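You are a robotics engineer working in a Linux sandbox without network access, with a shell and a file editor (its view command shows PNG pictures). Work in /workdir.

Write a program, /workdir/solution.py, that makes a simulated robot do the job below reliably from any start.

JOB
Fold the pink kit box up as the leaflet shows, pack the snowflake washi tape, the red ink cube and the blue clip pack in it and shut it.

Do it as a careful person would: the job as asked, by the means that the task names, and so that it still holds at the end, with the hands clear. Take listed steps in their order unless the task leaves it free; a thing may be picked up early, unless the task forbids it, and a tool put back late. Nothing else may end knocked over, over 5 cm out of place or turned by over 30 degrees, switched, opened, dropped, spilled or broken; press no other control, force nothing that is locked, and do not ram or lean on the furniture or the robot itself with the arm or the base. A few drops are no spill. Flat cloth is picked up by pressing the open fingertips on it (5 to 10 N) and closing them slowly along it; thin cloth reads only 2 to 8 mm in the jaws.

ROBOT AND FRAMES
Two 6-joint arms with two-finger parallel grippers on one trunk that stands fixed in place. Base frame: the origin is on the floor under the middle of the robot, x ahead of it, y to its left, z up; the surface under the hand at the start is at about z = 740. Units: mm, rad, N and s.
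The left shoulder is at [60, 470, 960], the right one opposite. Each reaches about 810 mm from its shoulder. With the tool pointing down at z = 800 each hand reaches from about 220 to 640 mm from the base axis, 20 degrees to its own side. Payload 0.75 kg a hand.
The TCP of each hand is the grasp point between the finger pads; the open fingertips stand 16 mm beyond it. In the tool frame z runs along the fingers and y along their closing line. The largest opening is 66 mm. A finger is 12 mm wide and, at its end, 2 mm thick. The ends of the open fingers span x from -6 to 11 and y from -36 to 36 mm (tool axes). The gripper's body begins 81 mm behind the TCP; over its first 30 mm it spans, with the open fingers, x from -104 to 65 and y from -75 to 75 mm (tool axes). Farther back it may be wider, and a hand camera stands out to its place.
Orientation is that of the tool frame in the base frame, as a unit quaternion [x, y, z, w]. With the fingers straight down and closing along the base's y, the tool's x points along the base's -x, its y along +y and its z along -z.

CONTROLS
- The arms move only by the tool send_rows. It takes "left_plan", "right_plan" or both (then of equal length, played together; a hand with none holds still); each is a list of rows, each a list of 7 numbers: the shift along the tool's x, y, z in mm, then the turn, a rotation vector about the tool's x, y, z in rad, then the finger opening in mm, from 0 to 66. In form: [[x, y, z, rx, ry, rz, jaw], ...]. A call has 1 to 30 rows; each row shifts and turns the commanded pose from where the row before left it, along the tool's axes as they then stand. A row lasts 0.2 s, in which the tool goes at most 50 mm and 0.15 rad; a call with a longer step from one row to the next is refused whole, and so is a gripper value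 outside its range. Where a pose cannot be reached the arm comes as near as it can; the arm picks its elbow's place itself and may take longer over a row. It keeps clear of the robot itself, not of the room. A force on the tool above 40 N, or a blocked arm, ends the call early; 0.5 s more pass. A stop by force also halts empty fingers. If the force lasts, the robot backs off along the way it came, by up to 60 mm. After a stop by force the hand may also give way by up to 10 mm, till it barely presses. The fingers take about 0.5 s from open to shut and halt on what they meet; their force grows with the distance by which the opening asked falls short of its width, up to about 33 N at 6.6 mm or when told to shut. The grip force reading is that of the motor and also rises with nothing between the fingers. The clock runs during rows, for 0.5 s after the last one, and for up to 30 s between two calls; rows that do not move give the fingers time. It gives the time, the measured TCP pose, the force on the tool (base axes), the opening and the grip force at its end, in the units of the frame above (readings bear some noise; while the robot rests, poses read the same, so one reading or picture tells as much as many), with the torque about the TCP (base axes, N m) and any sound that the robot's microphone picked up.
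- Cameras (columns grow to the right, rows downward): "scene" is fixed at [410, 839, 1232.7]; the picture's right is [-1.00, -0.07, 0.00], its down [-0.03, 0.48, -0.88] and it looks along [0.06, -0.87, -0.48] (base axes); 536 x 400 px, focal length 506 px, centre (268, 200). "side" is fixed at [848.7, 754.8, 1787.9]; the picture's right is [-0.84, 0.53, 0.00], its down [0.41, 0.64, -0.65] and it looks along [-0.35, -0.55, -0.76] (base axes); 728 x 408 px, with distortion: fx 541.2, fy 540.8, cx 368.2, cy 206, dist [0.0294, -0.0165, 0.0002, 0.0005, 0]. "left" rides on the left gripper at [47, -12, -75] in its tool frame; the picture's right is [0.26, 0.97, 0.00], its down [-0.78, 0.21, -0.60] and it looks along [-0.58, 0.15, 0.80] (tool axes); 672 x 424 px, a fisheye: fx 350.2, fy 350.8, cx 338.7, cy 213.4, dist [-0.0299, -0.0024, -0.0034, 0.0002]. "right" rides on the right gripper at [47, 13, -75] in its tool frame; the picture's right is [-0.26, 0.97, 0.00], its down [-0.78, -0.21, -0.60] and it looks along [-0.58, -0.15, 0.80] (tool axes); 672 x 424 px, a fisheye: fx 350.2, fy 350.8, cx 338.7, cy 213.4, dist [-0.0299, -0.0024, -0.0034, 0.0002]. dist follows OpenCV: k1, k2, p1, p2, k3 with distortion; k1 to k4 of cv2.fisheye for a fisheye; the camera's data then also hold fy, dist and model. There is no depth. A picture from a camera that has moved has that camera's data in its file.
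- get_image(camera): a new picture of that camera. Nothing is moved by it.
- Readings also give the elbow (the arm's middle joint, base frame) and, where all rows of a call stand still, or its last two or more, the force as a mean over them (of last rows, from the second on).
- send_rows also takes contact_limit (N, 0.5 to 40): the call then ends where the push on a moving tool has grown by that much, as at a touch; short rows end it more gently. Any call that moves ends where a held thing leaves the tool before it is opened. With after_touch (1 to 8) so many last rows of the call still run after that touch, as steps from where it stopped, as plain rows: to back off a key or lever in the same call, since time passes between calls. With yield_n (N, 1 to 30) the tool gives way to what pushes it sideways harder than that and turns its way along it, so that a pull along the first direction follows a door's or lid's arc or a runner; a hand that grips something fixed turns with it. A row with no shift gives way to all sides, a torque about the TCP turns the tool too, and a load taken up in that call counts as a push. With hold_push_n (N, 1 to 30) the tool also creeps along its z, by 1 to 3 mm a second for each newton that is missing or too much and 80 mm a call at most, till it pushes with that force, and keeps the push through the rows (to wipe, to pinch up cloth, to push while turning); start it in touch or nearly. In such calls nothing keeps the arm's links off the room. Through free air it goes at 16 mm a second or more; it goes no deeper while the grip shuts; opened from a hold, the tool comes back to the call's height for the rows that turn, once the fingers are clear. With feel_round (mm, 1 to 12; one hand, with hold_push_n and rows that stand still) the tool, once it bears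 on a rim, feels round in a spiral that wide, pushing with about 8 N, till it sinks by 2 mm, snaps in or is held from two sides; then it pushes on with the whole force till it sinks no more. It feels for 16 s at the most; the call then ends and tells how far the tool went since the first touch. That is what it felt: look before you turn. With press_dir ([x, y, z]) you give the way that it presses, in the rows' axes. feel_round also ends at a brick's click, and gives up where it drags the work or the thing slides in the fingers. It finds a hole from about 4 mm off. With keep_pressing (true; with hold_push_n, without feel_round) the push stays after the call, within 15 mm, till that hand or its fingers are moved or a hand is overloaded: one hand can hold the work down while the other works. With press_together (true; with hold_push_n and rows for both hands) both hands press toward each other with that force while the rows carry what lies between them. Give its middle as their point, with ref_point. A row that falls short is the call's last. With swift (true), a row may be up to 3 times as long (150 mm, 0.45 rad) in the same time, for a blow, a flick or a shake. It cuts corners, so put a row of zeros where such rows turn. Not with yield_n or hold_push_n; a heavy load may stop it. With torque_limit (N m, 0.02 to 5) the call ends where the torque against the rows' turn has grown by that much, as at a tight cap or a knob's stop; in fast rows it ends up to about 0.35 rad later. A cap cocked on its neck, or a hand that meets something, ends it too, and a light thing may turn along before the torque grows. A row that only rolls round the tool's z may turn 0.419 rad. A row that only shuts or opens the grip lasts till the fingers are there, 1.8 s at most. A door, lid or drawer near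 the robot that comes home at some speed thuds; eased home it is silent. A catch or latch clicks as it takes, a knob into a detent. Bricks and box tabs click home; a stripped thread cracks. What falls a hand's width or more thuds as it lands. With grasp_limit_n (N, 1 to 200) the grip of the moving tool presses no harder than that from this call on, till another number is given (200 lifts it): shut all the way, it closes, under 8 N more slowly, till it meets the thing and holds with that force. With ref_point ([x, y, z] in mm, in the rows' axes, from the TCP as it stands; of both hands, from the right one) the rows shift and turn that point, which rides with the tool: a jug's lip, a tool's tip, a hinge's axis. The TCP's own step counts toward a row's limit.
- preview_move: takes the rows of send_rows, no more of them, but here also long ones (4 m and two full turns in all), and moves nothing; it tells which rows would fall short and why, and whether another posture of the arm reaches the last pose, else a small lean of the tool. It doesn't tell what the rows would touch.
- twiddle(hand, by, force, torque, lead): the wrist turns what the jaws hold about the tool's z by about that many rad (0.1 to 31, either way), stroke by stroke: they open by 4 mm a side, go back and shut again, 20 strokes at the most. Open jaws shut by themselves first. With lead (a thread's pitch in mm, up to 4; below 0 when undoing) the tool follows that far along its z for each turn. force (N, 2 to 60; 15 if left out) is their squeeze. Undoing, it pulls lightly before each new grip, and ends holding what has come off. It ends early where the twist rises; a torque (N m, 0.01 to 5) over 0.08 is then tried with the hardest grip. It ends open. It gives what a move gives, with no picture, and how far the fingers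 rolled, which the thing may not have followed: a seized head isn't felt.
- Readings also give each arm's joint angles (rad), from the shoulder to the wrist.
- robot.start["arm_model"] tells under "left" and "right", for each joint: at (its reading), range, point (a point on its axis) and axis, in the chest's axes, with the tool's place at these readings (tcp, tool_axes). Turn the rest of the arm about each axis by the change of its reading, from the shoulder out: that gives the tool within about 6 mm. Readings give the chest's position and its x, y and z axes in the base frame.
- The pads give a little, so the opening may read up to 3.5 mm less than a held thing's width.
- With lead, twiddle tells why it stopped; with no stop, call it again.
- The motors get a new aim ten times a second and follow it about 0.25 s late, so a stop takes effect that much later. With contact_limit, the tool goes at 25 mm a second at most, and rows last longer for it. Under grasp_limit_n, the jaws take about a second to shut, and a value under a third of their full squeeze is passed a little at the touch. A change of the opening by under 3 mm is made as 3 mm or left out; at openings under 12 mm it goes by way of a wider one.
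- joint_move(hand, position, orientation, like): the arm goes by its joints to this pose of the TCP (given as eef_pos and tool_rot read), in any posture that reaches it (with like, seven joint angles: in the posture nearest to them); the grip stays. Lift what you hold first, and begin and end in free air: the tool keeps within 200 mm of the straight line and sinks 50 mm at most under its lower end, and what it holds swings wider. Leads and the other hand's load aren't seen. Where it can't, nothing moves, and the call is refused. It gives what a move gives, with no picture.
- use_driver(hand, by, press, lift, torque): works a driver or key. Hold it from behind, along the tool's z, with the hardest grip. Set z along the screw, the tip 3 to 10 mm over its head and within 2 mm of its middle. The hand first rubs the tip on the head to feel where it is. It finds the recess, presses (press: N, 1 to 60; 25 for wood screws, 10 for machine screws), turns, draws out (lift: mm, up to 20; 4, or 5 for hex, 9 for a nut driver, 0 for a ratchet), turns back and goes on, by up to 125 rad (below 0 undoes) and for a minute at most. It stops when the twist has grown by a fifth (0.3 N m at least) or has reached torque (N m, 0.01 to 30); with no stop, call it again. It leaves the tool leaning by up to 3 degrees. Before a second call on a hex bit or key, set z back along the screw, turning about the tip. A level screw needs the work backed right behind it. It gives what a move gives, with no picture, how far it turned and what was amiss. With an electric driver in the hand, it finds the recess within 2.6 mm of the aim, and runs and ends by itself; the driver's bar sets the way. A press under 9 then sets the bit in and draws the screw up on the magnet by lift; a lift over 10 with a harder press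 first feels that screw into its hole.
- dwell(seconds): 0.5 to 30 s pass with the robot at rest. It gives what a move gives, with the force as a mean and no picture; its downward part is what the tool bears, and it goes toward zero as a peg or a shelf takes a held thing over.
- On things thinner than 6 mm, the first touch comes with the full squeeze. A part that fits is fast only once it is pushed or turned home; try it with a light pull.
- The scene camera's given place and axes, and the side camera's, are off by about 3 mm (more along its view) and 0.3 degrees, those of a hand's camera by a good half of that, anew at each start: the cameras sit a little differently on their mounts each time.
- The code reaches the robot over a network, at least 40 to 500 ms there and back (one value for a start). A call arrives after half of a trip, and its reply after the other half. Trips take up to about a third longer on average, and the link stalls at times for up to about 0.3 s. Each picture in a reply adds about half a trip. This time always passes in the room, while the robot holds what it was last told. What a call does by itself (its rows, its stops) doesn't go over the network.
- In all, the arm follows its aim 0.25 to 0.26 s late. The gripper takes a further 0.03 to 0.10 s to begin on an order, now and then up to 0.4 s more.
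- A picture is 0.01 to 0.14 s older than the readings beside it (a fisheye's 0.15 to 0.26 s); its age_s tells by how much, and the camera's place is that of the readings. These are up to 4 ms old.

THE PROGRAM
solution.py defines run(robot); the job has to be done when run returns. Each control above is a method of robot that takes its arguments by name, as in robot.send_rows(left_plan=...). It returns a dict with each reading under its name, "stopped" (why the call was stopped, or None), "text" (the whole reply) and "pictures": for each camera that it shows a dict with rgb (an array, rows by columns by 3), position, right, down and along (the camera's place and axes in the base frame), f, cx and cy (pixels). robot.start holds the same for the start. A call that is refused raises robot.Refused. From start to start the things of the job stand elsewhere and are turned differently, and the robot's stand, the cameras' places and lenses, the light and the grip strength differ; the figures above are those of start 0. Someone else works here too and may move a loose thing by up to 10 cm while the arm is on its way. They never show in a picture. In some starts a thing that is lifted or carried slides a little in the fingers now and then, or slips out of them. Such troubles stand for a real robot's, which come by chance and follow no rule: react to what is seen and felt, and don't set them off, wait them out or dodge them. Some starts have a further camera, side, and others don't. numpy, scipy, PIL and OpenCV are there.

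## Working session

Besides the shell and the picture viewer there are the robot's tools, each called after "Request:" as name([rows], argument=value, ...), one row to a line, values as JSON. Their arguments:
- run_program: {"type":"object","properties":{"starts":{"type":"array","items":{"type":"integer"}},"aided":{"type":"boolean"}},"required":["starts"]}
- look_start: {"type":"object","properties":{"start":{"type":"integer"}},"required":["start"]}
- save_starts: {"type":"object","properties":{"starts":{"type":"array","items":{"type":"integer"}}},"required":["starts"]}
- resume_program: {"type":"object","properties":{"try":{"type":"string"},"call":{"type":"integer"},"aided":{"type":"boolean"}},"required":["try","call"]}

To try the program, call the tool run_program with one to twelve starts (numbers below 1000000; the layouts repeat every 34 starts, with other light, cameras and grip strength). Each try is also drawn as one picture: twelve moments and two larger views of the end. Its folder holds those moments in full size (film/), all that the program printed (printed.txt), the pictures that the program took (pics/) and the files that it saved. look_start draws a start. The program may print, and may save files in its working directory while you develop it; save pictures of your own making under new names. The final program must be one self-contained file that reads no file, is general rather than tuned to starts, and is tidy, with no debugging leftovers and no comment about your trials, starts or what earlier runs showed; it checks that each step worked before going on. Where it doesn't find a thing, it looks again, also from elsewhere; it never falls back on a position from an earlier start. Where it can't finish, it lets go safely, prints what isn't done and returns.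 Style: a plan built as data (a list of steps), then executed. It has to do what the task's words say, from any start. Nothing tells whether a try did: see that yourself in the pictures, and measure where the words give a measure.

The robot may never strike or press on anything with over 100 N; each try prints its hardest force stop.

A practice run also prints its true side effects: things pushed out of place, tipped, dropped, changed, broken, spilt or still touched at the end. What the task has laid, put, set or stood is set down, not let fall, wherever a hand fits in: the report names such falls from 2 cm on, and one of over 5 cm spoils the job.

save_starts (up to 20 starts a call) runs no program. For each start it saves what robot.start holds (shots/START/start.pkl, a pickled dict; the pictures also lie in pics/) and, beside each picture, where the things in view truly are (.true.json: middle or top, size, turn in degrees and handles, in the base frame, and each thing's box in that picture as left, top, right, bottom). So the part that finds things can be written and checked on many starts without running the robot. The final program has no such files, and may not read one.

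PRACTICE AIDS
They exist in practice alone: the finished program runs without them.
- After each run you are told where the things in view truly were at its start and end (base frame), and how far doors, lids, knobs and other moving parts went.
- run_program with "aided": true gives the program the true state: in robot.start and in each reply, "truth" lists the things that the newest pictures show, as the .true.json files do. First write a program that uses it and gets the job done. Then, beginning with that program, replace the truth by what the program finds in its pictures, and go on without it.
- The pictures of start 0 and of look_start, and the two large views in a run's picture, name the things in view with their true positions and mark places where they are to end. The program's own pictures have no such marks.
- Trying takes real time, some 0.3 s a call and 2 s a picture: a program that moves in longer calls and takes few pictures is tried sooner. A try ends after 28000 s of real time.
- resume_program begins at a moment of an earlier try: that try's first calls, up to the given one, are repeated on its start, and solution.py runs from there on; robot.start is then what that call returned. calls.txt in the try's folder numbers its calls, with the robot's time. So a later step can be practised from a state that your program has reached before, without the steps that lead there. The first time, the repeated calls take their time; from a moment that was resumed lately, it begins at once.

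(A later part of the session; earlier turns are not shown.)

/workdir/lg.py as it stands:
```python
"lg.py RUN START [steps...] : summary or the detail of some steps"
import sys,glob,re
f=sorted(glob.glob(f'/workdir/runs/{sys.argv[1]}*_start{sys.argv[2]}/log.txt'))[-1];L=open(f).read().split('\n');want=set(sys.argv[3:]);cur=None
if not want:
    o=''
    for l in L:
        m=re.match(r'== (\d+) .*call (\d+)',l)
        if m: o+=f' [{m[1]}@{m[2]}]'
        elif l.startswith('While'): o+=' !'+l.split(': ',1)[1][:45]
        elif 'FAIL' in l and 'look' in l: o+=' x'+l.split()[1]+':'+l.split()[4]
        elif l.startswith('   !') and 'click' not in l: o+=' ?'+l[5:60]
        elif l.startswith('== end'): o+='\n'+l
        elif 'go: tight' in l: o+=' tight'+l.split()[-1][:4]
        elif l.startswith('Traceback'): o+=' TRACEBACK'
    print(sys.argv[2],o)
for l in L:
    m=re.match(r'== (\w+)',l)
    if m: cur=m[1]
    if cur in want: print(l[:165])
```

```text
truly, parts that move: pink kit box front wall turns from 90 (shut) to 0 (open) degrees: -0 at the start, -4.5 to 90.8 on the way, 89.4 at the end; pink kit box wall top turns from 90 (shut) to 0 (open) degrees: -0 at the start, -1 to 90.9 on the way, 89.8 at the end; pink kit box inner wall turns from 90 (shut) to 0 (open) degrees: 0 at the start, -0.2 to 110.8 on the way, 89.3 at the end; pink kit box left front ear turns from 90 (shut) to 0 (open) degrees: -0 at the start, -20.5 to 146 on the way, 89.6 at the end; pink kit box left side turns from 90 (shut) to 0 (open) degrees: -0 at the start, -0 to 143.5 on the way, 89.5 at the end; pink kit box right front ear turns from 90 (shut) to 0 (open) degrees: -0 at the start, -7.1 to 144.7 on the way, 89.6 at the end; pink kit box right side turns from 90 (shut) to 0 (open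) degrees: -0 at the start, -0 to 138 on the way, 89.5 at the end; pink kit box back wall turns from 90 (shut) to 0 (open) degrees: -0 at the start, -5 to 90.6 on the way, 87.4 at the end
The box is folded, packed and shut.

start 4: the program ran to its end; ended at 1306 s after 582 calls; force stops 0; side effects: none; picture: runs/051_start4/film.png
truly, at the start (base frame, mm): pink kit box middle [379.0, 106.0, 741.0], turned -43.0 degrees; snowflake washi tape middle [349.0, -119.0, 757.0], turned 9.0 degrees; pink kit box inside top [380.0, 107.0, 743.0], turned -43.0 degrees; red ink cube middle [347.0, -198.0, 757.0], turned 177.0 degrees; blue clip pack middle [321.0, -273.0, 757.0], turned 163.0 degrees; goods board middle [339.0, -197.0, 744.0], turned 169.0 degrees; pink kit box left front ear middle [243.0, 107.0, 741.0], turned to -0.0 degrees (shut 90.0, open 0.0); pink kit box front wall middle [317.0, 40.0, 741.0], turned to -0.0 degrees (shut 90.0, open 0.0); pink kit box wall top middle [299.0, 20.0, 741.0], turned to -0.0 degrees (shut 90.0, open 0.0); pink kit box inner wall middle [281.0, 1.0, 741.0], turned to 0.0 degrees (shut 90.0, open 0.0); pink kit box left side middle [306.0, 174.0, 741.0], turned to -0.0 degrees (shut 90.0, open 0.0); pink kit box right front ear middle [389.0, -30.0, 741.0], turned to -0.0 degrees (shut 90.0, open 0.0); pink kit box right side middle [452.0, 37.0, 741.0], turned to -0.0 degrees (shut 90.0, open 0.0); pink kit box left back ear middle [368.0, 239.0, 741.0], turned to 0.0 degrees (shut 90.0, open 0.0); pink kit box back wall middle [441.0, 171.0, 741.0], turned to -0.0 degrees (shut 90.0, open 0.0); pink kit box right back ear middle [514.0, 102.0, 741.0], turned to 0.0 degrees (shut 90.0, open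 0.0)
truly, at the end (base frame, mm): pink kit box middle [337.0, 60.0, 741.0], turned 2.0 degrees; snowflake washi tape middle [304.0, 60.0, 752.0], turned 14.0 degrees; pink kit box inside top [337.0, 61.0, 743.0], turned 2.0 degrees; red ink cube middle [360.0, 87.0, 752.0], turned -178.0 degrees; blue clip pack middle [364.0, 48.0, 752.0], turned -177.0 degrees; goods board middle [335.0, -197.0, 744.0], turned 173.0 degrees; pink kit box back wall middle [335.0, 127.0, 765.0], turned to 87.4 degrees (shut 90.0, open 0.0); pink kit box left back ear middle [285.0, 121.0, 765.0], turned to 89.4 degrees (shut 90.0, open 0.0); pink kit box right back ear middle [385.0, 125.0, 765.0], turned to 89.4 degrees (shut 90.0, open 0.0); pink kit box lid middle [337.0, 67.0, 787.0], turned to 94.1 degrees (shut 90.0, open 0.0); pink kit box left lid wing middle [265.0, 62.0, 769.0], turned to 90.5 degrees (shut 90.0, open 0.0); pink kit box left side middle [261.0, 57.0, 765.0], turned to 89.5 degrees (shut 90.0, open 0.0); pink kit box right lid wing middle [409.0, 67.0, 769.0], turned to 91.0 degrees (shut 90.0, open 0.0); pink kit box right side middle [414.0, 62.0, 765.0], turned to 89.5 degrees (shut 90.0, open 0.0)
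truly, parts that move: pink kit box left front ear turns from 90 (shut) to 0 (open) degrees: -0 at the start, -17.7 to 145.8 on the way, 89.6 at the end; pink kit box front wall turns from 90 (shut) to 0 (open) degrees: -0 at the start, -1.9 to 91.1 on the way, 89.4 at the end; pink kit box wall top turns from 90 (shut) to 0 (open) degrees: -0 at the start, -1 to 97.7 on the way, 91.4 at the end; pink kit box inner wall turns from 90 (shut) to 0 (open) degrees: 0 at the start, -0.6 to 110.3 on the way, 87.7 at the end; pink kit box left side turns from 90 (shut) to 0 (open) degrees: -0 at the start, -0 to 142.4 on the way, 89.5 at the end; pink kit box right front ear turns from 90 (shut) to 0 (open) degrees: -0 at the start, -8.1 to 146.1 on the way, 89.6 at the end; pink kit box right side turns from 90 (shut) to 0 (open) degrees: -0 at the start, -0 to 138.4 on the way, 89.5 at the end; pink kit box left back ear turns from 90 (shut) to 0 (open) degrees: 0 at the start, -17.6 to 146.6 on the way, 89.4 at the end
The box is folded, packed and shut.

start 15: the program ran to its end; ended at 1277 s after 597 calls; force stops 0; side effects: none; picture: runs/051_start15/film.png
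truly, at the start (base frame, mm): pink kit box middle [510.0, 273.0, 741.0], turned -18.0 degrees; snowflake washi tape middle [485.0, -106.0, 757.0], turned -44.0 degrees; pink kit box inside top [511.0, 274.0, 743.0], turned -18.0 degrees; red ink cube middle [420.0, -151.0, 757.0], turned 124.0 degrees; blue clip pack middle [345.0, -174.0, 757.0], turned 110.0 degrees; goods board middle [417.0, -144.0, 744.0], turned 116.0 degrees; pink kit box left front ear middle [387.0, 216.0, 741.0], turned to -0.0 degrees (shut 90.0, open 0.0); pink kit box left side middle [415.0, 304.0, 741.0], turned to -0.0 degrees (shut 90.0, open 0.0); pink kit box inner wall middle [466.0, 136.0, 741.0], turned to 0.0 degrees (shut 90.0, open 0.0); pink kit box front wall middle [482.0, 187.0, 741.0], turned to -0.0 degrees (shut 90.0, open 0.0); pink kit box wall top middle [474.0, 161.0, 741.0], turned to -0.0 degrees (shut 90.0, open 0.0); pink kit box left back ear middle [443.0, 389.0, 741.0], turned to 0.0 degrees (shut 90.0, open 0.0); pink kit box back wall middle [538.0, 358.0, 741.0], turned to -0.0 degrees (shut 90.0, open 0.0); pink kit box right front ear middle [577.0, 154.0, 741.0], turned to -0.0 degrees (shut 90.0, open 0.0); pink kit box right side middle [606.0, 241.0, 741.0], turned to -0.0 degrees (shut 90.0, open 0.0); pink kit box left lid wing middle [481.0, 470.0, 741.0], turned to 0.0 degrees (shut 90.0, open 0.0)
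truly, at the end (base frame, mm): pink kit box middle [347.0, 54.0, 741.0], turned 0.0 degrees; snowflake washi tape middle [311.0, 55.0, 752.0], turned -38.0 degrees; pink kit box inside top [347.0, 55.0, 743.0], turned 0.0 degrees; red ink cube middle [371.0, 89.0, 752.0], turned -179.0 degrees; blue clip pack middle [370.0, 41.0, 752.0], turned -178.0 degrees; pink kit box back wall middle [346.0, 121.0, 765.0], turned to 87.3 degrees (shut 90.0, open 0.0); pink kit box left back ear middle [296.0, 117.0, 765.0], turned to 89.4 degrees (shut 90.0, open 0.0); pink kit box right back ear middle [397.0, 117.0, 765.0], turned to 89.4 degrees (shut 90.0, open 0.0); goods board middle [412.0, -145.0, 744.0], turned 121.0 degrees; pink kit box lid middle [347.0, 61.0, 789.0], turned to 92.4 degrees (shut 90.0, open 0.0); pink kit box left lid wing middle [275.0, 57.0, 771.0], turned to 89.9 degrees (shut 90.0, open 0.0); pink kit box left side middle [270.0, 53.0, 765.0], turned to 89.4 degrees (shut 90.0, open 0.0); pink kit box right lid wing middle [419.0, 58.0, 771.0], turned to 90.5 degrees (shut 90.0, open 0.0); pink kit box right side middle [424.0, 54.0, 765.0], turned to 89.4 degrees (shut 90.0, open 0.0)
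truly, parts that move: pink kit box left front ear turns from 90 (shut) to 0 (open) degrees: -0 at the start, -16.5 to 146.4 on the way, 89.6 at the end; pink kit box left side turns from 90 (shut) to 0 (open) degrees: -0 at the start, -0 to 142 on the way, 89.4 at the end; pink kit box inner wall turns from 90 (shut) to 0 (open) degrees: 0 at the start, -0.3 to 109.7 on the way, 88.7 at the end; pink kit box front wall turns from 90 (shut) to 0 (open) degrees: -0 at the start, -5.5 to 90.6 on the way, 89.4 at the end; pink kit box wall top turns from 90 (shut) to 0 (open) degrees: -0 at the start, -1 to 92.5 on the way, 90.4 at the end; pink kit box left back ear turns from 90 (shut) to 0 (open) degrees: 0 at the start, -16.4 to 145.5 on the way, 89.4 at the end; pink kit box back wall turns from 90 (shut) to 0 (open) degrees: -0 at the start, -2.9 to 90.6 on the way, 87.3 at the end; pink kit box right front ear turns from 90 (shut) to 0 (open) degrees: -0 at the start, -7.9 to 145.6 on the way, 89.6 at the end
The box is folded, packed and shut.

start 16: the program ran to its end; ended at 1239 s after 591 calls; force stops 0; side effects: none; picture: runs/051_start16/film.png
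truly, at the start (base frame, mm): pink kit box middle [392.0, 213.0, 741.0], turned -63.0 degrees; snowflake washi tape middle [287.0, -100.0, 757.0], turned 107.0 degrees; pink kit box inside top [394.0, 214.0, 743.0], turned -63.0 degrees; red ink cube middle [366.0, -90.0, 757.0], turned -85.0 degrees; blue clip pack middle [443.0, -106.0, 757.0], turned -99.0 degrees; goods board middle [365.0, -98.0, 744.0], turned -93.0 degrees; pink kit box left side middle [347.0, 302.0, 741.0], turned to -0.0 degrees (shut 90.0, open 0.0); pink kit box left front ear middle [264.0, 260.0, 741.0], turned to -0.0 degrees (shut 90.0, open 0.0); pink kit box front wall middle [312.0, 172.0, 741.0], turned to -0.0 degrees (shut 90.0, open 0.0); pink kit box right front ear middle [355.0, 82.0, 741.0], turned to -0.0 degrees (shut 90.0, open 0.0); pink kit box wall top middle [288.0, 160.0, 741.0], turned to -0.0 degrees (shut 90.0, open 0.0); pink kit box left back ear middle [427.0, 343.0, 741.0], turned to 0.0 degrees (shut 90.0, open 0.0); pink kit box inner wall middle [264.0, 148.0, 741.0], turned to 0.0 degrees (shut 90.0, open 0.0); pink kit box back wall middle [473.0, 254.0, 741.0], turned to -0.0 degrees (shut 90.0, open 0.0); pink kit box right side middle [438.0, 124.0, 741.0], turned to -0.0 degrees (shut 90.0, open 0.0); pink kit box right back ear middle [518.0, 165.0, 741.0], turned to 0.0 degrees (shut 90.0, open 0.0)
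truly, at the end (base frame, mm): pink kit box middle [344.0, 55.0, 741.0], turned 0.0 degrees; snowflake washi tape middle [311.0, 59.0, 752.0], turned 106.0 degrees; pink kit box inside top [344.0, 56.0, 743.0], turned 0.0 degrees; pink kit box back wall middle [344.0, 122.0, 765.0], turned to 87.3 degrees (shut 90.0, open 0.0); pink kit box left back ear middle [294.0, 118.0, 765.0], turned to 89.4 degrees (shut 90.0, open 0.0); pink kit box right back ear middle [394.0, 118.0, 765.0], turned to 89.4 degrees (shut 90.0, open 0.0); pink kit box lid middle [344.0, 62.0, 789.0], turned to 92.3 degrees (shut 90.0, open 0.0); goods board middle [362.0, -93.0, 744.0], turned -93.0 degrees; pink kit box left lid wing middle [272.0, 59.0, 771.0], turned to 90.8 degrees (shut 90.0, open 0.0); pink kit box left side middle [267.0, 55.0, 765.0], turned to 89.4 degrees (shut 90.0, open 0.0); pink kit box right lid wing middle [415.0, 58.0, 771.0], turned to 90.6 degrees (shut 90.0, open 0.0); pink kit box right side middle [420.0, 54.0, 765.0], turned to 89.4 degrees (shut 90.0, open 0.0); pink kit box wall top middle [343.0, -9.0, 788.0], turned to 91.2 degrees (shut 90.0, open 0.0)
truly, parts that move: pink kit box left side turns from 90 (shut) to 0 (open) degrees: -0 at the start, -0 to 143.2 on the way, 89.4 at the end; pink kit box left front ear turns from 90 (shut) to 0 (open) degrees: -0 at the start, -19.8 to 146 on the way, 89.6 at the end; pink kit box front wall turns from 90 (shut) to 0 (open) degrees: -0 at the start, -1 to 91.1 on the way, 89.4 at the end; pink kit box right front ear turns from 90 (shut) to 0 (open) degrees: -0 at the start, -9.4 to 146.2 on the way, 89.6 at the end; pink kit box wall top turns from 90 (shut) to 0 (open) degrees: -0 at the start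, -1 to 97.9 on the way, 91.2 at the end; pink kit box left back ear turns from 90 (shut) to 0 (open) degrees: 0 at the start, -19.8 to 145.9 on the way, 89.4 at the end; pink kit box inner wall turns from 90 (shut) to 0 (open) degrees: 0 at the start, -0.8 to 109.3 on the way, 87.9 at the end; pink kit box back wall turns from 90 (shut) to 0 (open) degrees: -0 at the start, -1.9 to 90.6 on the way, 87.3 at the end
The box is folded, packed and shut.

start 17: the program ran to its end; ended at 1360 s after 663 calls; force stops 0; side effects: none; picture: runs/051_start17/film.png
truly, at the start (base frame, mm): pink kit box middle [330.0, 228.0, 741.0], turned -70.0 degrees; snowflake washi tape middle [356.0, -4.0, 757.0], turned 12.0 degrees; pink kit box inside top [332.0, 229.0, 743.0], turned -70.0 degrees; red ink cube middle [358.0, -83.0, 757.0], turned -180.0 degrees; blue clip pack middle [336.0, -159.0, 757.0], turned 166.0 degrees; goods board middle [350.0, -82.0, 744.0], turned 172.0 degrees; pink kit box right front ear middle [277.0, 103.0, 741.0], turned to -0.0 degrees (shut 90.0, open 0.0); pink kit box back wall middle [415.0, 258.0, 741.0], turned to -0.0 degrees (shut 90.0, open 0.0); pink kit box left back ear middle [381.0, 352.0, 741.0], turned to 0.0 degrees (shut 90.0, open 0.0); pink kit box left side middle [297.0, 323.0, 741.0], turned to -0.0 degrees (shut 90.0, open 0.0); pink kit box right side middle [364.0, 134.0, 741.0], turned to -0.0 degrees (shut 90.0, open 0.0); pink kit box lid middle [495.0, 287.0, 741.0], turned to -0.0 degrees (shut 90.0, open 0.0); pink kit box left lid wing middle [468.0, 372.0, 741.0], turned to 0.0 degrees (shut 90.0, open 0.0); pink kit box right back ear middle [448.0, 164.0, 741.0], turned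 to 0.0 degrees (shut 90.0, open 0.0); pink kit box front wall middle [245.0, 198.0, 741.0], turned to -0.0 degrees (shut 90.0, open 0.0); pink kit box left front ear middle [210.0, 292.0, 741.0], turned to -0.0 degrees (shut 90.0, open 0.0)
truly, at the end (base frame, mm): pink kit box middle [346.0, 143.0, 741.0], turned 1.0 degrees; pink kit box inside top [346.0, 145.0, 743.0], turned 1.0 degrees; red ink cube middle [367.0, 174.0, 752.0], turned -178.0 degrees; blue clip pack middle [373.0, 127.0, 752.0], turned -179.0 degrees; pink kit box back wall middle [345.0, 211.0, 765.0], turned to 87.2 degrees (shut 90.0, open 0.0); pink kit box left back ear middle [295.0, 205.0, 765.0], turned to 89.4 degrees (shut 90.0, open 0.0); pink kit box right back ear middle [395.0, 207.0, 765.0], turned to 89.4 degrees (shut 90.0, open 0.0); pink kit box lid middle [346.0, 150.0, 789.0], turned to 91.9 degrees (shut 90.0, open 0.0); pink kit box left lid wing middle [274.0, 146.0, 772.0], turned to 90.7 degrees (shut 90.0, open 0.0); pink kit box left side middle [269.0, 141.0, 765.0], turned to 89.2 degrees (shut 90.0, open 0.0); pink kit box right lid wing middle [418.0, 148.0, 772.0], turned to 90.9 degrees (shut 90.0, open 0.0); pink kit box right side middle [423.0, 144.0, 765.0], turned to 89.2 degrees (shut 90.0, open 0.0); pink kit box wall top middle [347.0, 79.0, 789.0], turned to 86.7 degrees (shut 90.0, open 0.0); pink kit box lid flap middle [347.0, 88.0, 771.0], turned to 87.6 degrees (shut 90.0, open 0.0); pink kit box inner wall middle [347.0, 83.0, 766.0], turned to 92.4 degrees (shut 90.0, open 0.0); pink kit box left front ear middle [300.0, 79.0, 765.0], turned to 89.6 degrees (shut 90.0, open 0.0)
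truly, parts that move: pink kit box right front ear turns from 90 (shut) to 0 (open) degrees: -0 at the start, -8.3 to 145.7 on the way, 89.6 at the end; pink kit box back wall turns from 90 (shut) to 0 (open) degrees: -0 at the start, -4.5 to 90.6 on the way, 87.2 at the end; pink kit box left back ear turns from 90 (shut) to 0 (open) degrees: 0 at the start, -15.6 to 145.7 on the way, 89.4 at the end; pink kit box left side turns from 90 (shut) to 0 (open) degrees: -0 at the start, -0 to 141.8 on the way, 89.2 at the end; pink kit box right side turns from 90 (shut) to 0 (open) degrees: -0 at the start, -0.1 to 138.5 on the way, 89.2 at the end; pink kit box lid turns from 90 (shut) to 0 (open) degrees: -0 at the start, -0 to 91.9 on the way, 91.9 at the end; pink kit box left lid wing turns from 90 (shut) to 0 (open) degrees: 0 at the start, 0 to 155.4 on the way, 90.7 at the end; pink kit box right back ear turns from 90 (shut) to 0 (open) degrees: 0 at the start, -8.3 to 146.8 on the way, 89.4 at the end
The box is folded, packed and shut.

start 18: the program ran to its end; ended at 1231 s after 578 calls; force stops 0; side effects: none; picture: runs/051_start18/film.png
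truly, at the start (base frame, mm): pink kit box middle [441.0, 252.0, 741.0], turned -63.0 degrees; snowflake washi tape middle [460.0, -158.0, 757.0], turned -98.0 degrees; pink kit box inside top [442.0, 252.0, 743.0], turned -63.0 degrees; red ink cube middle [385.0, -133.0, 757.0], turned 70.0 degrees; blue clip pack middle [322.0, -85.0, 757.0], turned 56.0 degrees; pink kit box front wall middle [361.0, 211.0, 741.0], turned to -0.0 degrees (shut 90.0, open 0.0); pink kit box wall top middle [337.0, 198.0, 741.0], turned to -0.0 degrees (shut 90.0, open 0.0); pink kit box inner wall middle [313.0, 186.0, 741.0], turned to 0.0 degrees (shut 90.0, open 0.0); goods board middle [389.0, -126.0, 744.0], turned 62.0 degrees; pink kit box left front ear middle [313.0, 299.0, 741.0], turned to -0.0 degrees (shut 90.0, open 0.0); pink kit box left side middle [395.0, 341.0, 741.0], turned to -0.0 degrees (shut 90.0, open 0.0); pink kit box right front ear middle [404.0, 121.0, 741.0], turned to -0.0 degrees (shut 90.0, open 0.0); pink kit box right side middle [487.0, 162.0, 741.0], turned to -0.0 degrees (shut 90.0, open 0.0); pink kit box back wall middle [521.0, 293.0, 741.0], turned to -0.0 degrees (shut 90.0, open 0.0); pink kit box left back ear middle [475.0, 381.0, 741.0], turned to 0.0 degrees (shut 90.0, open 0.0); pink kit box right back ear middle [566.0, 203.0, 741.0], turned to 0.0 degrees (shut 90.0, open 0.0)
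truly, at the end (base frame, mm): pink kit box middle [344.0, 73.0, 741.0], turned 1.0 degrees; snowflake washi tape middle [306.0, 75.0, 752.0], turned -101.0 degrees; pink kit box inside top [344.0, 75.0, 743.0], turned 1.0 degrees; red ink cube middle [363.0, 107.0, 752.0], turned 92.0 degrees; blue clip pack middle [370.0, 63.0, 752.0], turned 1.0 degrees; pink kit box back wall middle [343.0, 141.0, 765.0], turned to 87.3 degrees (shut 90.0, open 0.0); pink kit box left back ear middle [293.0, 136.0, 765.0], turned to 89.4 degrees (shut 90.0, open 0.0); pink kit box right back ear middle [393.0, 137.0, 765.0], turned to 89.4 degrees (shut 90.0, open 0.0); pink kit box lid middle [344.0, 81.0, 788.0], turned to 93.2 degrees (shut 90.0, open 0.0); goods board middle [385.0, -122.0, 744.0], turned 62.0 degrees; pink kit box left lid wing middle [272.0, 77.0, 770.0], turned to 89.9 degrees (shut 90.0, open 0.0); pink kit box left side middle [267.0, 73.0, 765.0], turned to 89.4 degrees (shut 90.0, open 0.0); pink kit box right lid wing middle [416.0, 79.0, 770.0], turned to 90.4 degrees (shut 90.0, open 0.0); pink kit box right side middle [421.0, 74.0, 765.0], turned to 89.4 degrees (shut 90.0, open 0.0); pink kit box wall top middle [345.0, 10.0, 788.0], turned to 91.3 degrees (shut 90.0, open 0.0)
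truly, parts that move: pink kit box front wall turns from 90 (shut) to 0 (open) degrees: -0 at the start, -1.2 to 90.9 on the way, 89.4 at the end; pink kit box wall top turns from 90 (shut) to 0 (open) degrees: -0 at the start, -1 to 97.7 on the way, 91.3 at the end; pink kit box inner wall turns from 90 (shut) to 0 (open) degrees: 0 at the start, -0.6 to 110.5 on the way, 87.8 at the end; pink kit box left front ear turns from 90 (shut) to 0 (open) degrees: -0 at the start, -21 to 146.1 on the way, 89.6 at the end; pink kit box left side turns from 90 (shut) to 0 (open) degrees: -0 at the start, -0 to 143.7 on the way, 89.4 at the end; pink kit box right front ear turns from 90 (shut) to 0 (open) degrees: -0 at the start, -8.5 to 145.3 on the way, 89.6 at the end; pink kit box right side turns from 90 (shut) to 0 (open) degrees: -0 at the start, -0 to 138.6 on the way, 89.4 at the end; pink kit box back wall turns from 90 (shut) to 0 (open) degrees: -0 at the start, -2.9 to 90.6 on the way, 87.3 at the end
The box is folded, packed and shut.

start 19: the program ran to its end; ended at 1252 s after 574 calls; force stops 0; side effects: none; picture: runs/051_start19/film.png
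truly, at the start (base frame, mm): pink kit box middle [411.0, 219.0, 741.0], turned 7.0 degrees; snowflake washi tape middle [485.0, -61.0, 757.0], turned -85.0 degrees; pink kit box inside top [410.0, 220.0, 743.0], turned 7.0 degrees; red ink cube middle [407.0, -53.0, 757.0], turned 83.0 degrees; blue clip pack middle [335.0, -21.0, 757.0], turned 69.0 degrees; pink kit box back wall middle [400.0, 308.0, 741.0], turned to -0.0 degrees (shut 90.0, open 0.0); pink kit box left back ear middle [301.0, 295.0, 741.0], turned to 0.0 degrees (shut 90.0, open 0.0); pink kit box left side middle [311.0, 206.0, 741.0], turned to -0.0 degrees (shut 90.0, open 0.0); pink kit box lid middle [389.0, 392.0, 741.0], turned to -0.0 degrees (shut 90.0, open 0.0); pink kit box left lid wing middle [300.0, 384.0, 741.0], turned to 0.0 degrees (shut 90.0, open 0.0); pink kit box right back ear middle [499.0, 320.0, 741.0], turned to 0.0 degrees (shut 90.0, open 0.0); pink kit box right side middle [510.0, 231.0, 741.0], turned to -0.0 degrees (shut 90.0, open 0.0); pink kit box front wall middle [422.0, 129.0, 741.0], turned to -0.0 degrees (shut 90.0, open 0.0); pink kit box left front ear middle [323.0, 115.0, 741.0], turned to -0.0 degrees (shut 90.0, open 0.0); pink kit box right lid wing middle [478.0, 406.0, 741.0], turned to 0.0 degrees (shut 90.0, open 0.0); pink kit box wall top middle [425.0, 102.0, 741.0], turned to -0.0 degrees (shut 90.0, open 0.0)
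truly, at the end (base frame, mm): pink kit box middle [336.0, 138.0, 741.0], turned 1.0 degrees; snowflake washi tape middle [305.0, 141.0, 752.0], turned -86.0 degrees; pink kit box inside top [336.0, 140.0, 743.0], turned 1.0 degrees; red ink cube middle [359.0, 169.0, 752.0], turned 90.0 degrees; blue clip pack middle [359.0, 125.0, 752.0], turned -1.0 degrees; pink kit box back wall middle [336.0, 206.0, 765.0], turned to 87.3 degrees (shut 90.0, open 0.0); pink kit box left back ear middle [285.0, 201.0, 765.0], turned to 89.4 degrees (shut 90.0, open 0.0); pink kit box right back ear middle [386.0, 202.0, 765.0], turned to 89.4 degrees (shut 90.0, open 0.0); pink kit box lid middle [336.0, 145.0, 788.0], turned to 93.0 degrees (shut 90.0, open 0.0); pink kit box left lid wing middle [264.0, 142.0, 771.0], turned to 90.8 degrees (shut 90.0, open 0.0); pink kit box left side middle [260.0, 137.0, 765.0], turned to 89.7 degrees (shut 90.0, open 0.0); pink kit box right lid wing middle [408.0, 143.0, 771.0], turned to 91.7 degrees (shut 90.0, open 0.0); pink kit box right side middle [413.0, 139.0, 765.0], turned to 89.7 degrees (shut 90.0, open 0.0); pink kit box wall top middle [337.0, 75.0, 788.0], turned to 92.9 degrees (shut 90.0, open 0.0); pink kit box lid flap middle [337.0, 83.0, 769.0], turned to 86.5 degrees (shut 90.0, open 0.0); pink kit box inner wall middle [337.0, 78.0, 765.0], turned to 86.2 degrees (shut 90.0, open 0.0)
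truly, parts that move: pink kit box back wall turns from 90 (shut) to 0 (open) degrees: -0 at the start, -1.9 to 90.6 on the way, 87.3 at the end; pink kit box left back ear turns from 90 (shut) to 0 (open) degrees: 0 at the start, -18.8 to 146.3 on the way, 89.4 at the end; pink kit box left side turns from 90 (shut) to 0 (open) degrees: -0 at the start, -0 to 142.9 on the way, 89.7 at the end; pink kit box lid turns from 90 (shut) to 0 (open) degrees: -0 at the start, -0 to 93.1 on the way, 93 at the end; pink kit box left lid wing turns from 90 (shut) to 0 (open) degrees: 0 at the start, 0 to 155.1 on the way, 90.8 at the end; pink kit box right back ear turns from 90 (shut) to 0 (open) degrees: 0 at the start, -6.1 to 145.6 on the way, 89.4 at the end; pink kit box right side turns from 90 (shut) to 0 (open) degrees: -0 at the start, -0 to 137.5 on the way, 89.7 at the end; pink kit box front wall turns from 90 (shut) to 0 (open) degrees: -0 at the start, -4.3 to 91.1 on the way, 89.4 at the end
The box is folded, packed and shut.

start 20: the program ran to its end; ended at 1227 s after 587 calls; force stops 0; side effects: none; picture: runs/051_start20/film.png
truly, at the start (base frame, mm): pink kit box middle [377.0, 192.0, 741.0], turned -84.0 degrees; snowflake washi tape middle [358.0, -37.0, 757.0], turned 10.0 degrees; pink kit box inside top [379.0, 192.0, 743.0], turned -84.0 degrees; red ink cube middle [357.0, -116.0, 757.0], turned 178.0 degrees; blue clip pack middle [332.0, -191.0, 757.0], turned 164.0 degrees; pink kit box front wall middle [288.0, 182.0, 741.0], turned to -0.0 degrees (shut 90.0, open 0.0); pink kit box left side middle [366.0, 292.0, 741.0], turned to -0.0 degrees (shut 90.0, open 0.0); pink kit box back wall middle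 [467.0, 202.0, 741.0], turned to -0.0 degrees (shut 90.0, open 0.0); pink kit box right side middle [388.0, 92.0, 741.0], turned to -0.0 degrees (shut 90.0, open 0.0); goods board middle [350.0, -115.0, 744.0], turned 170.0 degrees; pink kit box wall top middle [261.0, 179.0, 741.0], turned to -0.0 degrees (shut 90.0, open 0.0); pink kit box left front ear middle [274.0, 281.0, 741.0], turned to -0.0 degrees (shut 90.0, open 0.0); pink kit box right front ear middle [297.0, 82.0, 741.0], turned to -0.0 degrees (shut 90.0, open 0.0); pink kit box inner wall middle [234.0, 176.0, 741.0], turned to 0.0 degrees (shut 90.0, open 0.0); pink kit box left back ear middle [455.0, 301.0, 741.0], turned to 0.0 degrees (shut 90.0, open 0.0); pink kit box right back ear middle [478.0, 103.0, 741.0], turned to 0.0 degrees (shut 90.0, open 0.0)
truly, at the end (base frame, mm): pink kit box middle [339.0, 107.0, 741.0], turned 0.0 degrees; snowflake washi tape middle [307.0, 110.0, 752.0], turned 14.0 degrees; pink kit box inside top [339.0, 109.0, 743.0], turned 0.0 degrees; red ink cube middle [360.0, 136.0, 752.0], turned -179.0 degrees; blue clip pack middle [365.0, 95.0, 752.0], turned 180.0 degrees; pink kit box back wall middle [339.0, 175.0, 765.0], turned to 87.2 degrees (shut 90.0, open 0.0); pink kit box left back ear middle [289.0, 171.0, 765.0], turned to 89.4 degrees (shut 90.0, open 0.0); pink kit box right back ear middle [389.0, 171.0, 765.0], turned to 89.4 degrees (shut 90.0, open 0.0); pink kit box lid middle [339.0, 115.0, 789.0], turned to 92.1 degrees (shut 90.0, open 0.0); pink kit box left lid wing middle [268.0, 111.0, 772.0], turned to 90.9 degrees (shut 90.0, open 0.0); pink kit box left side middle [263.0, 107.0, 765.0], turned to 89.4 degrees (shut 90.0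, open 0.0); pink kit box right lid wing middle [411.0, 112.0, 772.0], turned to 91.3 degrees (shut 90.0, open 0.0); goods board middle [349.0, -113.0, 744.0], turned 171.0 degrees; pink kit box right side middle [416.0, 108.0, 765.0], turned to 89.4 degrees (shut 90.0, open 0.0); pink kit box wall top middle [340.0, 44.0, 788.0], turned to 91.4 degrees (shut 90.0, open 0.0); pink kit box lid flap middle [340.0, 52.0, 771.0], turned to 87.4 degrees (shut 90.0, open 0.0)
truly, parts that move: pink kit box front wall turns from 90 (shut) to 0 (open) degrees: -0 at the start, -3 to 90.7 on the way, 89.4 at the end; pink kit box left side turns from 90 (shut) to 0 (open) degrees: -0 at the start, -0 to 142.8 on the way, 89.4 at the end; pink kit box back wall turns from 90 (shut) to 0 (open) degrees: -0 at the start, -4.7 to 90.6 on the way, 87.2 at the end; pink kit box right side turns from 90 (shut) to 0 (open) degrees: -0 at the start, -0 to 138.3 on the way, 89.4 at the end; pink kit box wall top turns from 90 (shut) to 0 (open) degrees: -0 at the start, -1.1 to 97.6 on the way, 91.4 at the end; pink kit box left front ear turns from 90 (shut) to 0 (open) degrees: -0 at the start, -18.6 to 145.7 on the way, 89.6 at the end; pink kit box right front ear turns from 90 (shut) to 0 (open) degrees: -0 at the start, -8 to 145.6 on the way, 89.6 at the end; pink kit box inner wall turns from 90 (shut) to 0 (open) degrees: 0 at the start, -0.6 to 110.2 on the way, 87.8 at the end
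The box is folded, packed and shut.

start 21: the program ran to its end; ended at 1320 s after 611 calls; force stops 0; side effects: none; picture: runs/051_start21/film.png
truly, at the start (base frame, mm): pink kit box middle [405.0, 166.0, 741.0], turned -86.0 degrees; snowflake washi tape middle [365.0, -176.0, 757.0], turned 169.0 degrees; pink kit box inside top [407.0, 166.0, 743.0], turned -86.0 degrees; red ink cube middle [394.0, -103.0, 757.0], turned -23.0 degrees; blue clip pack middle [445.0, -42.0, 757.0], turned -37.0 degrees; goods board middle [401.0, -107.0, 744.0], turned -31.0 degrees; pink kit box front wall middle [315.0, 160.0, 741.0], turned to -0.0 degrees (shut 90.0, open 0.0); pink kit box left side middle [398.0, 266.0, 741.0], turned to -0.0 degrees (shut 90.0, open 0.0); pink kit box left front ear middle [306.0, 259.0, 741.0], turned to -0.0 degrees (shut 90.0, open 0.0); pink kit box wall top middle [288.0, 158.0, 741.0], turned to -0.0 degrees (shut 90.0, open 0.0); pink kit box right front ear middle [320.0, 60.0, 741.0], turned to -0.0 degrees (shut 90.0, open 0.0); pink kit box inner wall middle [262.0, 156.0, 741.0], turned to 0.0 degrees (shut 90.0, open 0.0); pink kit box right side middle [412.0, 66.0, 741.0], turned to -0.0 degrees (shut 90.0, open 0.0); pink kit box back wall middle [495.0, 172.0, 741.0], turned to -0.0 degrees (shut 90.0, open 0.0); pink kit box left back ear middle [488.0, 272.0, 741.0], turned to 0.0 degrees (shut 90.0, open 0.0); pink kit box right back ear middle [501.0, 72.0, 741.0], turned to 0.0 degrees (shut 90.0, open 0.0)
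truly, at the end (base frame, mm): pink kit box middle [331.0, 123.0, 741.0], turned 1.0 degrees; snowflake washi tape middle [298.0, 123.0, 752.0], turned 167.0 degrees; pink kit box inside top [331.0, 125.0, 743.0], turned 1.0 degrees; red ink cube middle [354.0, 152.0, 752.0], turned 1.0 degrees; blue clip pack middle [358.0, 109.0, 752.0], turned 2.0 degrees; pink kit box back wall middle [329.0, 191.0, 765.0], turned to 87.5 degrees (shut 90.0, open 0.0); pink kit box left back ear middle [279.0, 185.0, 765.0], turned to 89.4 degrees (shut 90.0, open 0.0); pink kit box right back ear middle [379.0, 188.0, 765.0], turned to 89.4 degrees (shut 90.0, open 0.0); pink kit box lid middle [330.0, 130.0, 786.0], turned to 95.0 degrees (shut 90.0, open 0.0); pink kit box left lid wing middle [259.0, 126.0, 768.0], turned to 90.6 degrees (shut 90.0, open 0.0); pink kit box left side middle [254.0, 121.0, 765.0], turned to 89.7 degrees (shut 90.0, open 0.0); pink kit box right side middle [407.0, 125.0, 765.0], turned to 89.7 degrees (shut 90.0, open 0.0); pink kit box wall top middle [332.0, 60.0, 788.0], turned to 90.9 degrees (shut 90.0, open 0.0); goods board middle [400.0, -105.0, 744.0], turned -28.0 degrees; pink kit box lid flap middle [332.0, 68.0, 764.0], turned to 84.6 degrees (shut 90.0, open 0.0); pink kit box inner wall middle [332.0, 63.0, 765.0], turned to 88.2 degrees (shut 90.0, open 0.0)
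truly, parts that move: pink kit box front wall turns from 90 (shut) to 0 (open) degrees: -0 at the start, -2.7 to 91.3 on the way, 89.4 at the end; pink kit box left side turns from 90 (shut) to 0 (open) degrees: -0 at the start, -0 to 142.5 on the way, 89.7 at the end; pink kit box left front ear turns from 90 (shut) to 0 (open) degrees: -0 at the start, -17.6 to 145.7 on the way, 89.6 at the end; pink kit box wall top turns from 90 (shut) to 0 (open) degrees: -0 at the start, -1 to 91.4 on the way, 90.9 at the end; pink kit box right front ear turns from 90 (shut) to 0 (open) degrees: -0 at the start, -6.1 to 146.8 on the way, 89.6 at the end; pink kit box inner wall turns from 90 (shut) to 0 (open) degrees: 0 at the start, -0.4 to 111.1 on the way, 88.2 at the end; pink kit box right side turns from 90 (shut) to 0 (open) degrees: -0 at the start, -0 to 137.5 on the way, 89.7 at the end; pink kit box back wall turns from 90 (shut) to 0 (open) degrees: -0 at the start, -9.1 to 90.6 on the way, 87.5 at the end
The box is folded, packed and shut.

start 22: the program ran to its end; ended at 1287 s after 596 calls; force stops 0; side effects: none; picture: runs/051_start22/film.png
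truly, at the start (base frame, mm): pink kit box middle [438.0, 266.0, 741.0], turned -59.0 degrees; snowflake washi tape middle [433.0, -61.0, 757.0], turned 25.0 degrees; pink kit box inside top [440.0, 266.0, 743.0], turned -59.0 degrees; red ink cube middle [453.0, -137.0, 757.0], turned -167.0 degrees; blue clip pack middle [447.0, -216.0, 757.0], turned 179.0 degrees; pink kit box front wall middle [361.0, 220.0, 741.0], turned to -0.0 degrees (shut 90.0, open 0.0); pink kit box right side middle [489.0, 179.0, 741.0], turned to -0.0 degrees (shut 90.0, open 0.0); pink kit box back wall middle [516.0, 312.0, 741.0], turned to -0.0 degrees (shut 90.0, open 0.0); goods board middle [445.0, -138.0, 744.0], turned -175.0 degrees; pink kit box left side middle [387.0, 352.0, 741.0], turned to -0.0 degrees (shut 90.0, open 0.0); pink kit box wall top middle [337.0, 206.0, 741.0], turned to -0.0 degrees (shut 90.0, open 0.0); pink kit box right front ear middle [410.0, 132.0, 741.0], turned to -0.0 degrees (shut 90.0, open 0.0); pink kit box right back ear middle [566.0, 225.0, 741.0], turned to 0.0 degrees (shut 90.0, open 0.0); pink kit box inner wall middle [315.0, 193.0, 741.0], turned to 0.0 degrees (shut 90.0, open 0.0); pink kit box left front ear middle [308.0, 305.0, 741.0], turned to -0.0 degrees (shut 90.0, open 0.0); pink kit box left back ear middle [465.0, 397.0, 741.0], turned to 0.0 degrees (shut 90.0, open 0.0)
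truly, at the end (base frame, mm): pink kit box middle [343.0, 80.0, 741.0], turned 1.0 degrees; snowflake washi tape middle [309.0, 79.0, 752.0], turned 27.0 degrees; pink kit box inside top [343.0, 82.0, 743.0], turned 1.0 degrees; red ink cube middle [362.0, 112.0, 752.0], turned -179.0 degrees; blue clip pack middle [370.0, 68.0, 752.0], turned 180.0 degrees; pink kit box back wall middle [341.0, 148.0, 765.0], turned to 87.3 degrees (shut 90.0, open 0.0); pink kit box left back ear middle [291.0, 143.0, 765.0], turned to 89.4 degrees (shut 90.0, open 0.0); pink kit box right back ear middle [392.0, 145.0, 765.0], turned to 89.4 degrees (shut 90.0, open 0.0); pink kit box lid middle [343.0, 87.0, 789.0], turned to 92.3 degrees (shut 90.0, open 0.0); pink kit box left lid wing middle [271.0, 83.0, 771.0], turned to 90.3 degrees (shut 90.0, open 0.0); goods board middle [441.0, -130.0, 744.0], turned -174.0 degrees; pink kit box left side middle [266.0, 78.0, 765.0], turned to 89.5 degrees (shut 90.0, open 0.0); pink kit box right lid wing middle [415.0, 86.0, 771.0], turned to 90.6 degrees (shut 90.0, open 0.0); pink kit box right side middle [420.0, 82.0, 765.0], turned to 89.4 degrees (shut 90.0, open 0.0); pink kit box wall top middle [344.0, 17.0, 788.0], turned to 91.4 degrees (shut 90.0, open 0.0); pink kit box lid flap middle [344.0, 25.0, 770.0], turned to 87.2 degrees (shut 90.0, open 0.0)
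truly, parts that move: pink kit box front wall turns from 90 (shut) to 0 (open) degrees: -0 at the start, -3.1 to 91 on the way, 89.4 at the end; pink kit box right side turns from 90 (shut) to 0 (open) degrees: -0 at the start, -0 to 136.5 on the way, 89.4 at the end; pink kit box back wall turns from 90 (shut) to 0 (open) degrees: -0 at the start, -5 to 90.6 on the way, 87.3 at the end; pink kit box left side turns from 90 (shut) to 0 (open) degrees: -0 at the start, -0 to 142.8 on the way, 89.5 at the end; pink kit box wall top turns from 90 (shut) to 0 (open) degrees: -0 at the start, -1.1 to 97.4 on the way, 91.4 at the end; pink kit box right front ear turns from 90 (shut) to 0 (open) degrees: -0 at the start, -4 to 145.1 on the way, 89.6 at the end; pink kit box right back ear turns from 90 (shut) to 0 (open) degrees: 0 at the start, -4 to 145 on the way, 89.4 at the end; pink kit box inner wall turns from 90 (shut) to 0 (open) degrees: 0 at the start, -0.7 to 107.5 on the way, 87.7 at the end
The box is folded, packed and shut.
```

```bash
cd /workdir; for s in 5 9 33 4 15 16 17 18 19 20 21 22; do python lg.py 051 $s | head -1 | sed -E 's/( \[[0-9]+@[0-9]+\])+( \[[0-9]+@[0-9]+\])/\2/g'; done; grep -h "spot.*FAIL" runs/051*/log.txt | cut -c1-100 | head -20
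```

```text
5  [4@130] x214:58/99 [14@396] ?406 stopped in row 7 (right hand): the held thing left  ?408 stopped in row 5 (right hand): the held thing left  ?410 stopped in row 7 (right hand): the held thing left  [21@568] x586:23/36 [26@666]
9  [26@628]
33  [14@331] ?343 stopped in row 3 (right hand): the held thing left  [21@477] x495:22/31 [26@581] tight-102
4  [14@308] ?318 stopped in row 7 (right hand): the held thing left  [26@567]
15  [6@174] x215:28/47 [14@327] ?339 stopped in row 7 (right hand): the held thing left  [26@572]
16  [5@137] x154:42/82 [26@575]
17  [4@131] x161:95/185 [5@161] x164:97/186 x166:97/207 !the box is not where it was x177:108/182 x198:36/97 [14@380] ?391 stopped in row 7 (right hand): the held thing left  [26@646]
18  [14@314] ?325 stopped in row 7 (right hand): the held thing left  [21@458] x476:65/117 [26@562]
19  [14@307] ?317 stopped in row 7 (right hand): the held thing left  ?320 stopped in row 7 (right hand): the held thing left  [26@557]
20  [2@38] x64:102/321 [21@466] x484:22/37 [26@570]
21  [14@344] ?354 stopped in row 7 (right hand): the held thing left  ?356 stopped in row 7 (right hand): the held thing left  [21@489] x507:23/36 [26@593]
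22  [14@309] ?320 stopped in row 7 (right hand): the held thing left  ?322 stopped in row 7 (right hand): the held thing left  ?323 stopped in row 1 (right hand): the held thing left  [26@580]
   spot 37 right washi tape FAIL 0.32 [ 487.  -239.2    0. ] [484, -230, 757]
   spot 37 right clip pack FAIL 0.00 [ 349.  -310.2    0.4] [348, -304, 757]
   spot 46 right washi tape FAIL 0.32 [ 487.  -261.6    0. ] [484, -250, 757]
   spot 46 right clip pack FAIL 0.00 [ 349.  -332.6    0.4] [349, -324, 757]
   spot 483 right washi tape FAIL 0.33 [ 491.  -255.6    0. ] [484, -250, 757]
   spot 483 right ink cube FAIL 0.17 [ 435.  -308.6    2.4] [431, -312, 757]
   spot 488 right clip pack FAIL 0.10 [ 441.  -280.5    3. ] [440, -282, 757]
   spot 488 right ink cube FAIL 0.12 [ 394.  -271.5    1.6] [393, -272, 757]
   spot 38 right ink cube FAIL 0.00 [ 350.  -337.3    0. ] [354, -337, 757]
   spot 554 right ink cube FAIL 0.15 [ 350.  -337.3    0. ] [354, -337, 757]
   spot 26 right clip pack FAIL 0.21 None [322, -85, 757]
   spot 41 right ink cube FAIL 0.31 [ 386.  -320.2    1.2] [381, -321, 757]
   spot 468 right ink cube FAIL 0.28 [ 386.  -320.2    1.2] [381, -321, 757]
   spot 464 right ink cube FAIL 0.21 [ 407.  -294.9    3. ] [405, -301, 757]
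   spot 38 right ink cube FAIL 0.11 [ 358.  -331.6    3.1] [357, -334, 757]
   spot 476 right ink cube FAIL 0.13 [ 358.  -331.6    3.1] [357, -334, 757]
   spot 499 right clip pack FAIL 0.26 [ 449.  -280.8    0.9] [446, -283, 757]
   spot 499 right ink cube FAIL 0.14 [ 397.  -341.8    1.2] [394, -343, 757]
   spot 483 right washi tape FAIL 0.29 [ 437.  -253.6    0. ] [435, -253, 757]
   spot 483 right ink cube FAIL 0.12 [ 456.  -330.6    0.2] [454, -330, 757]
```

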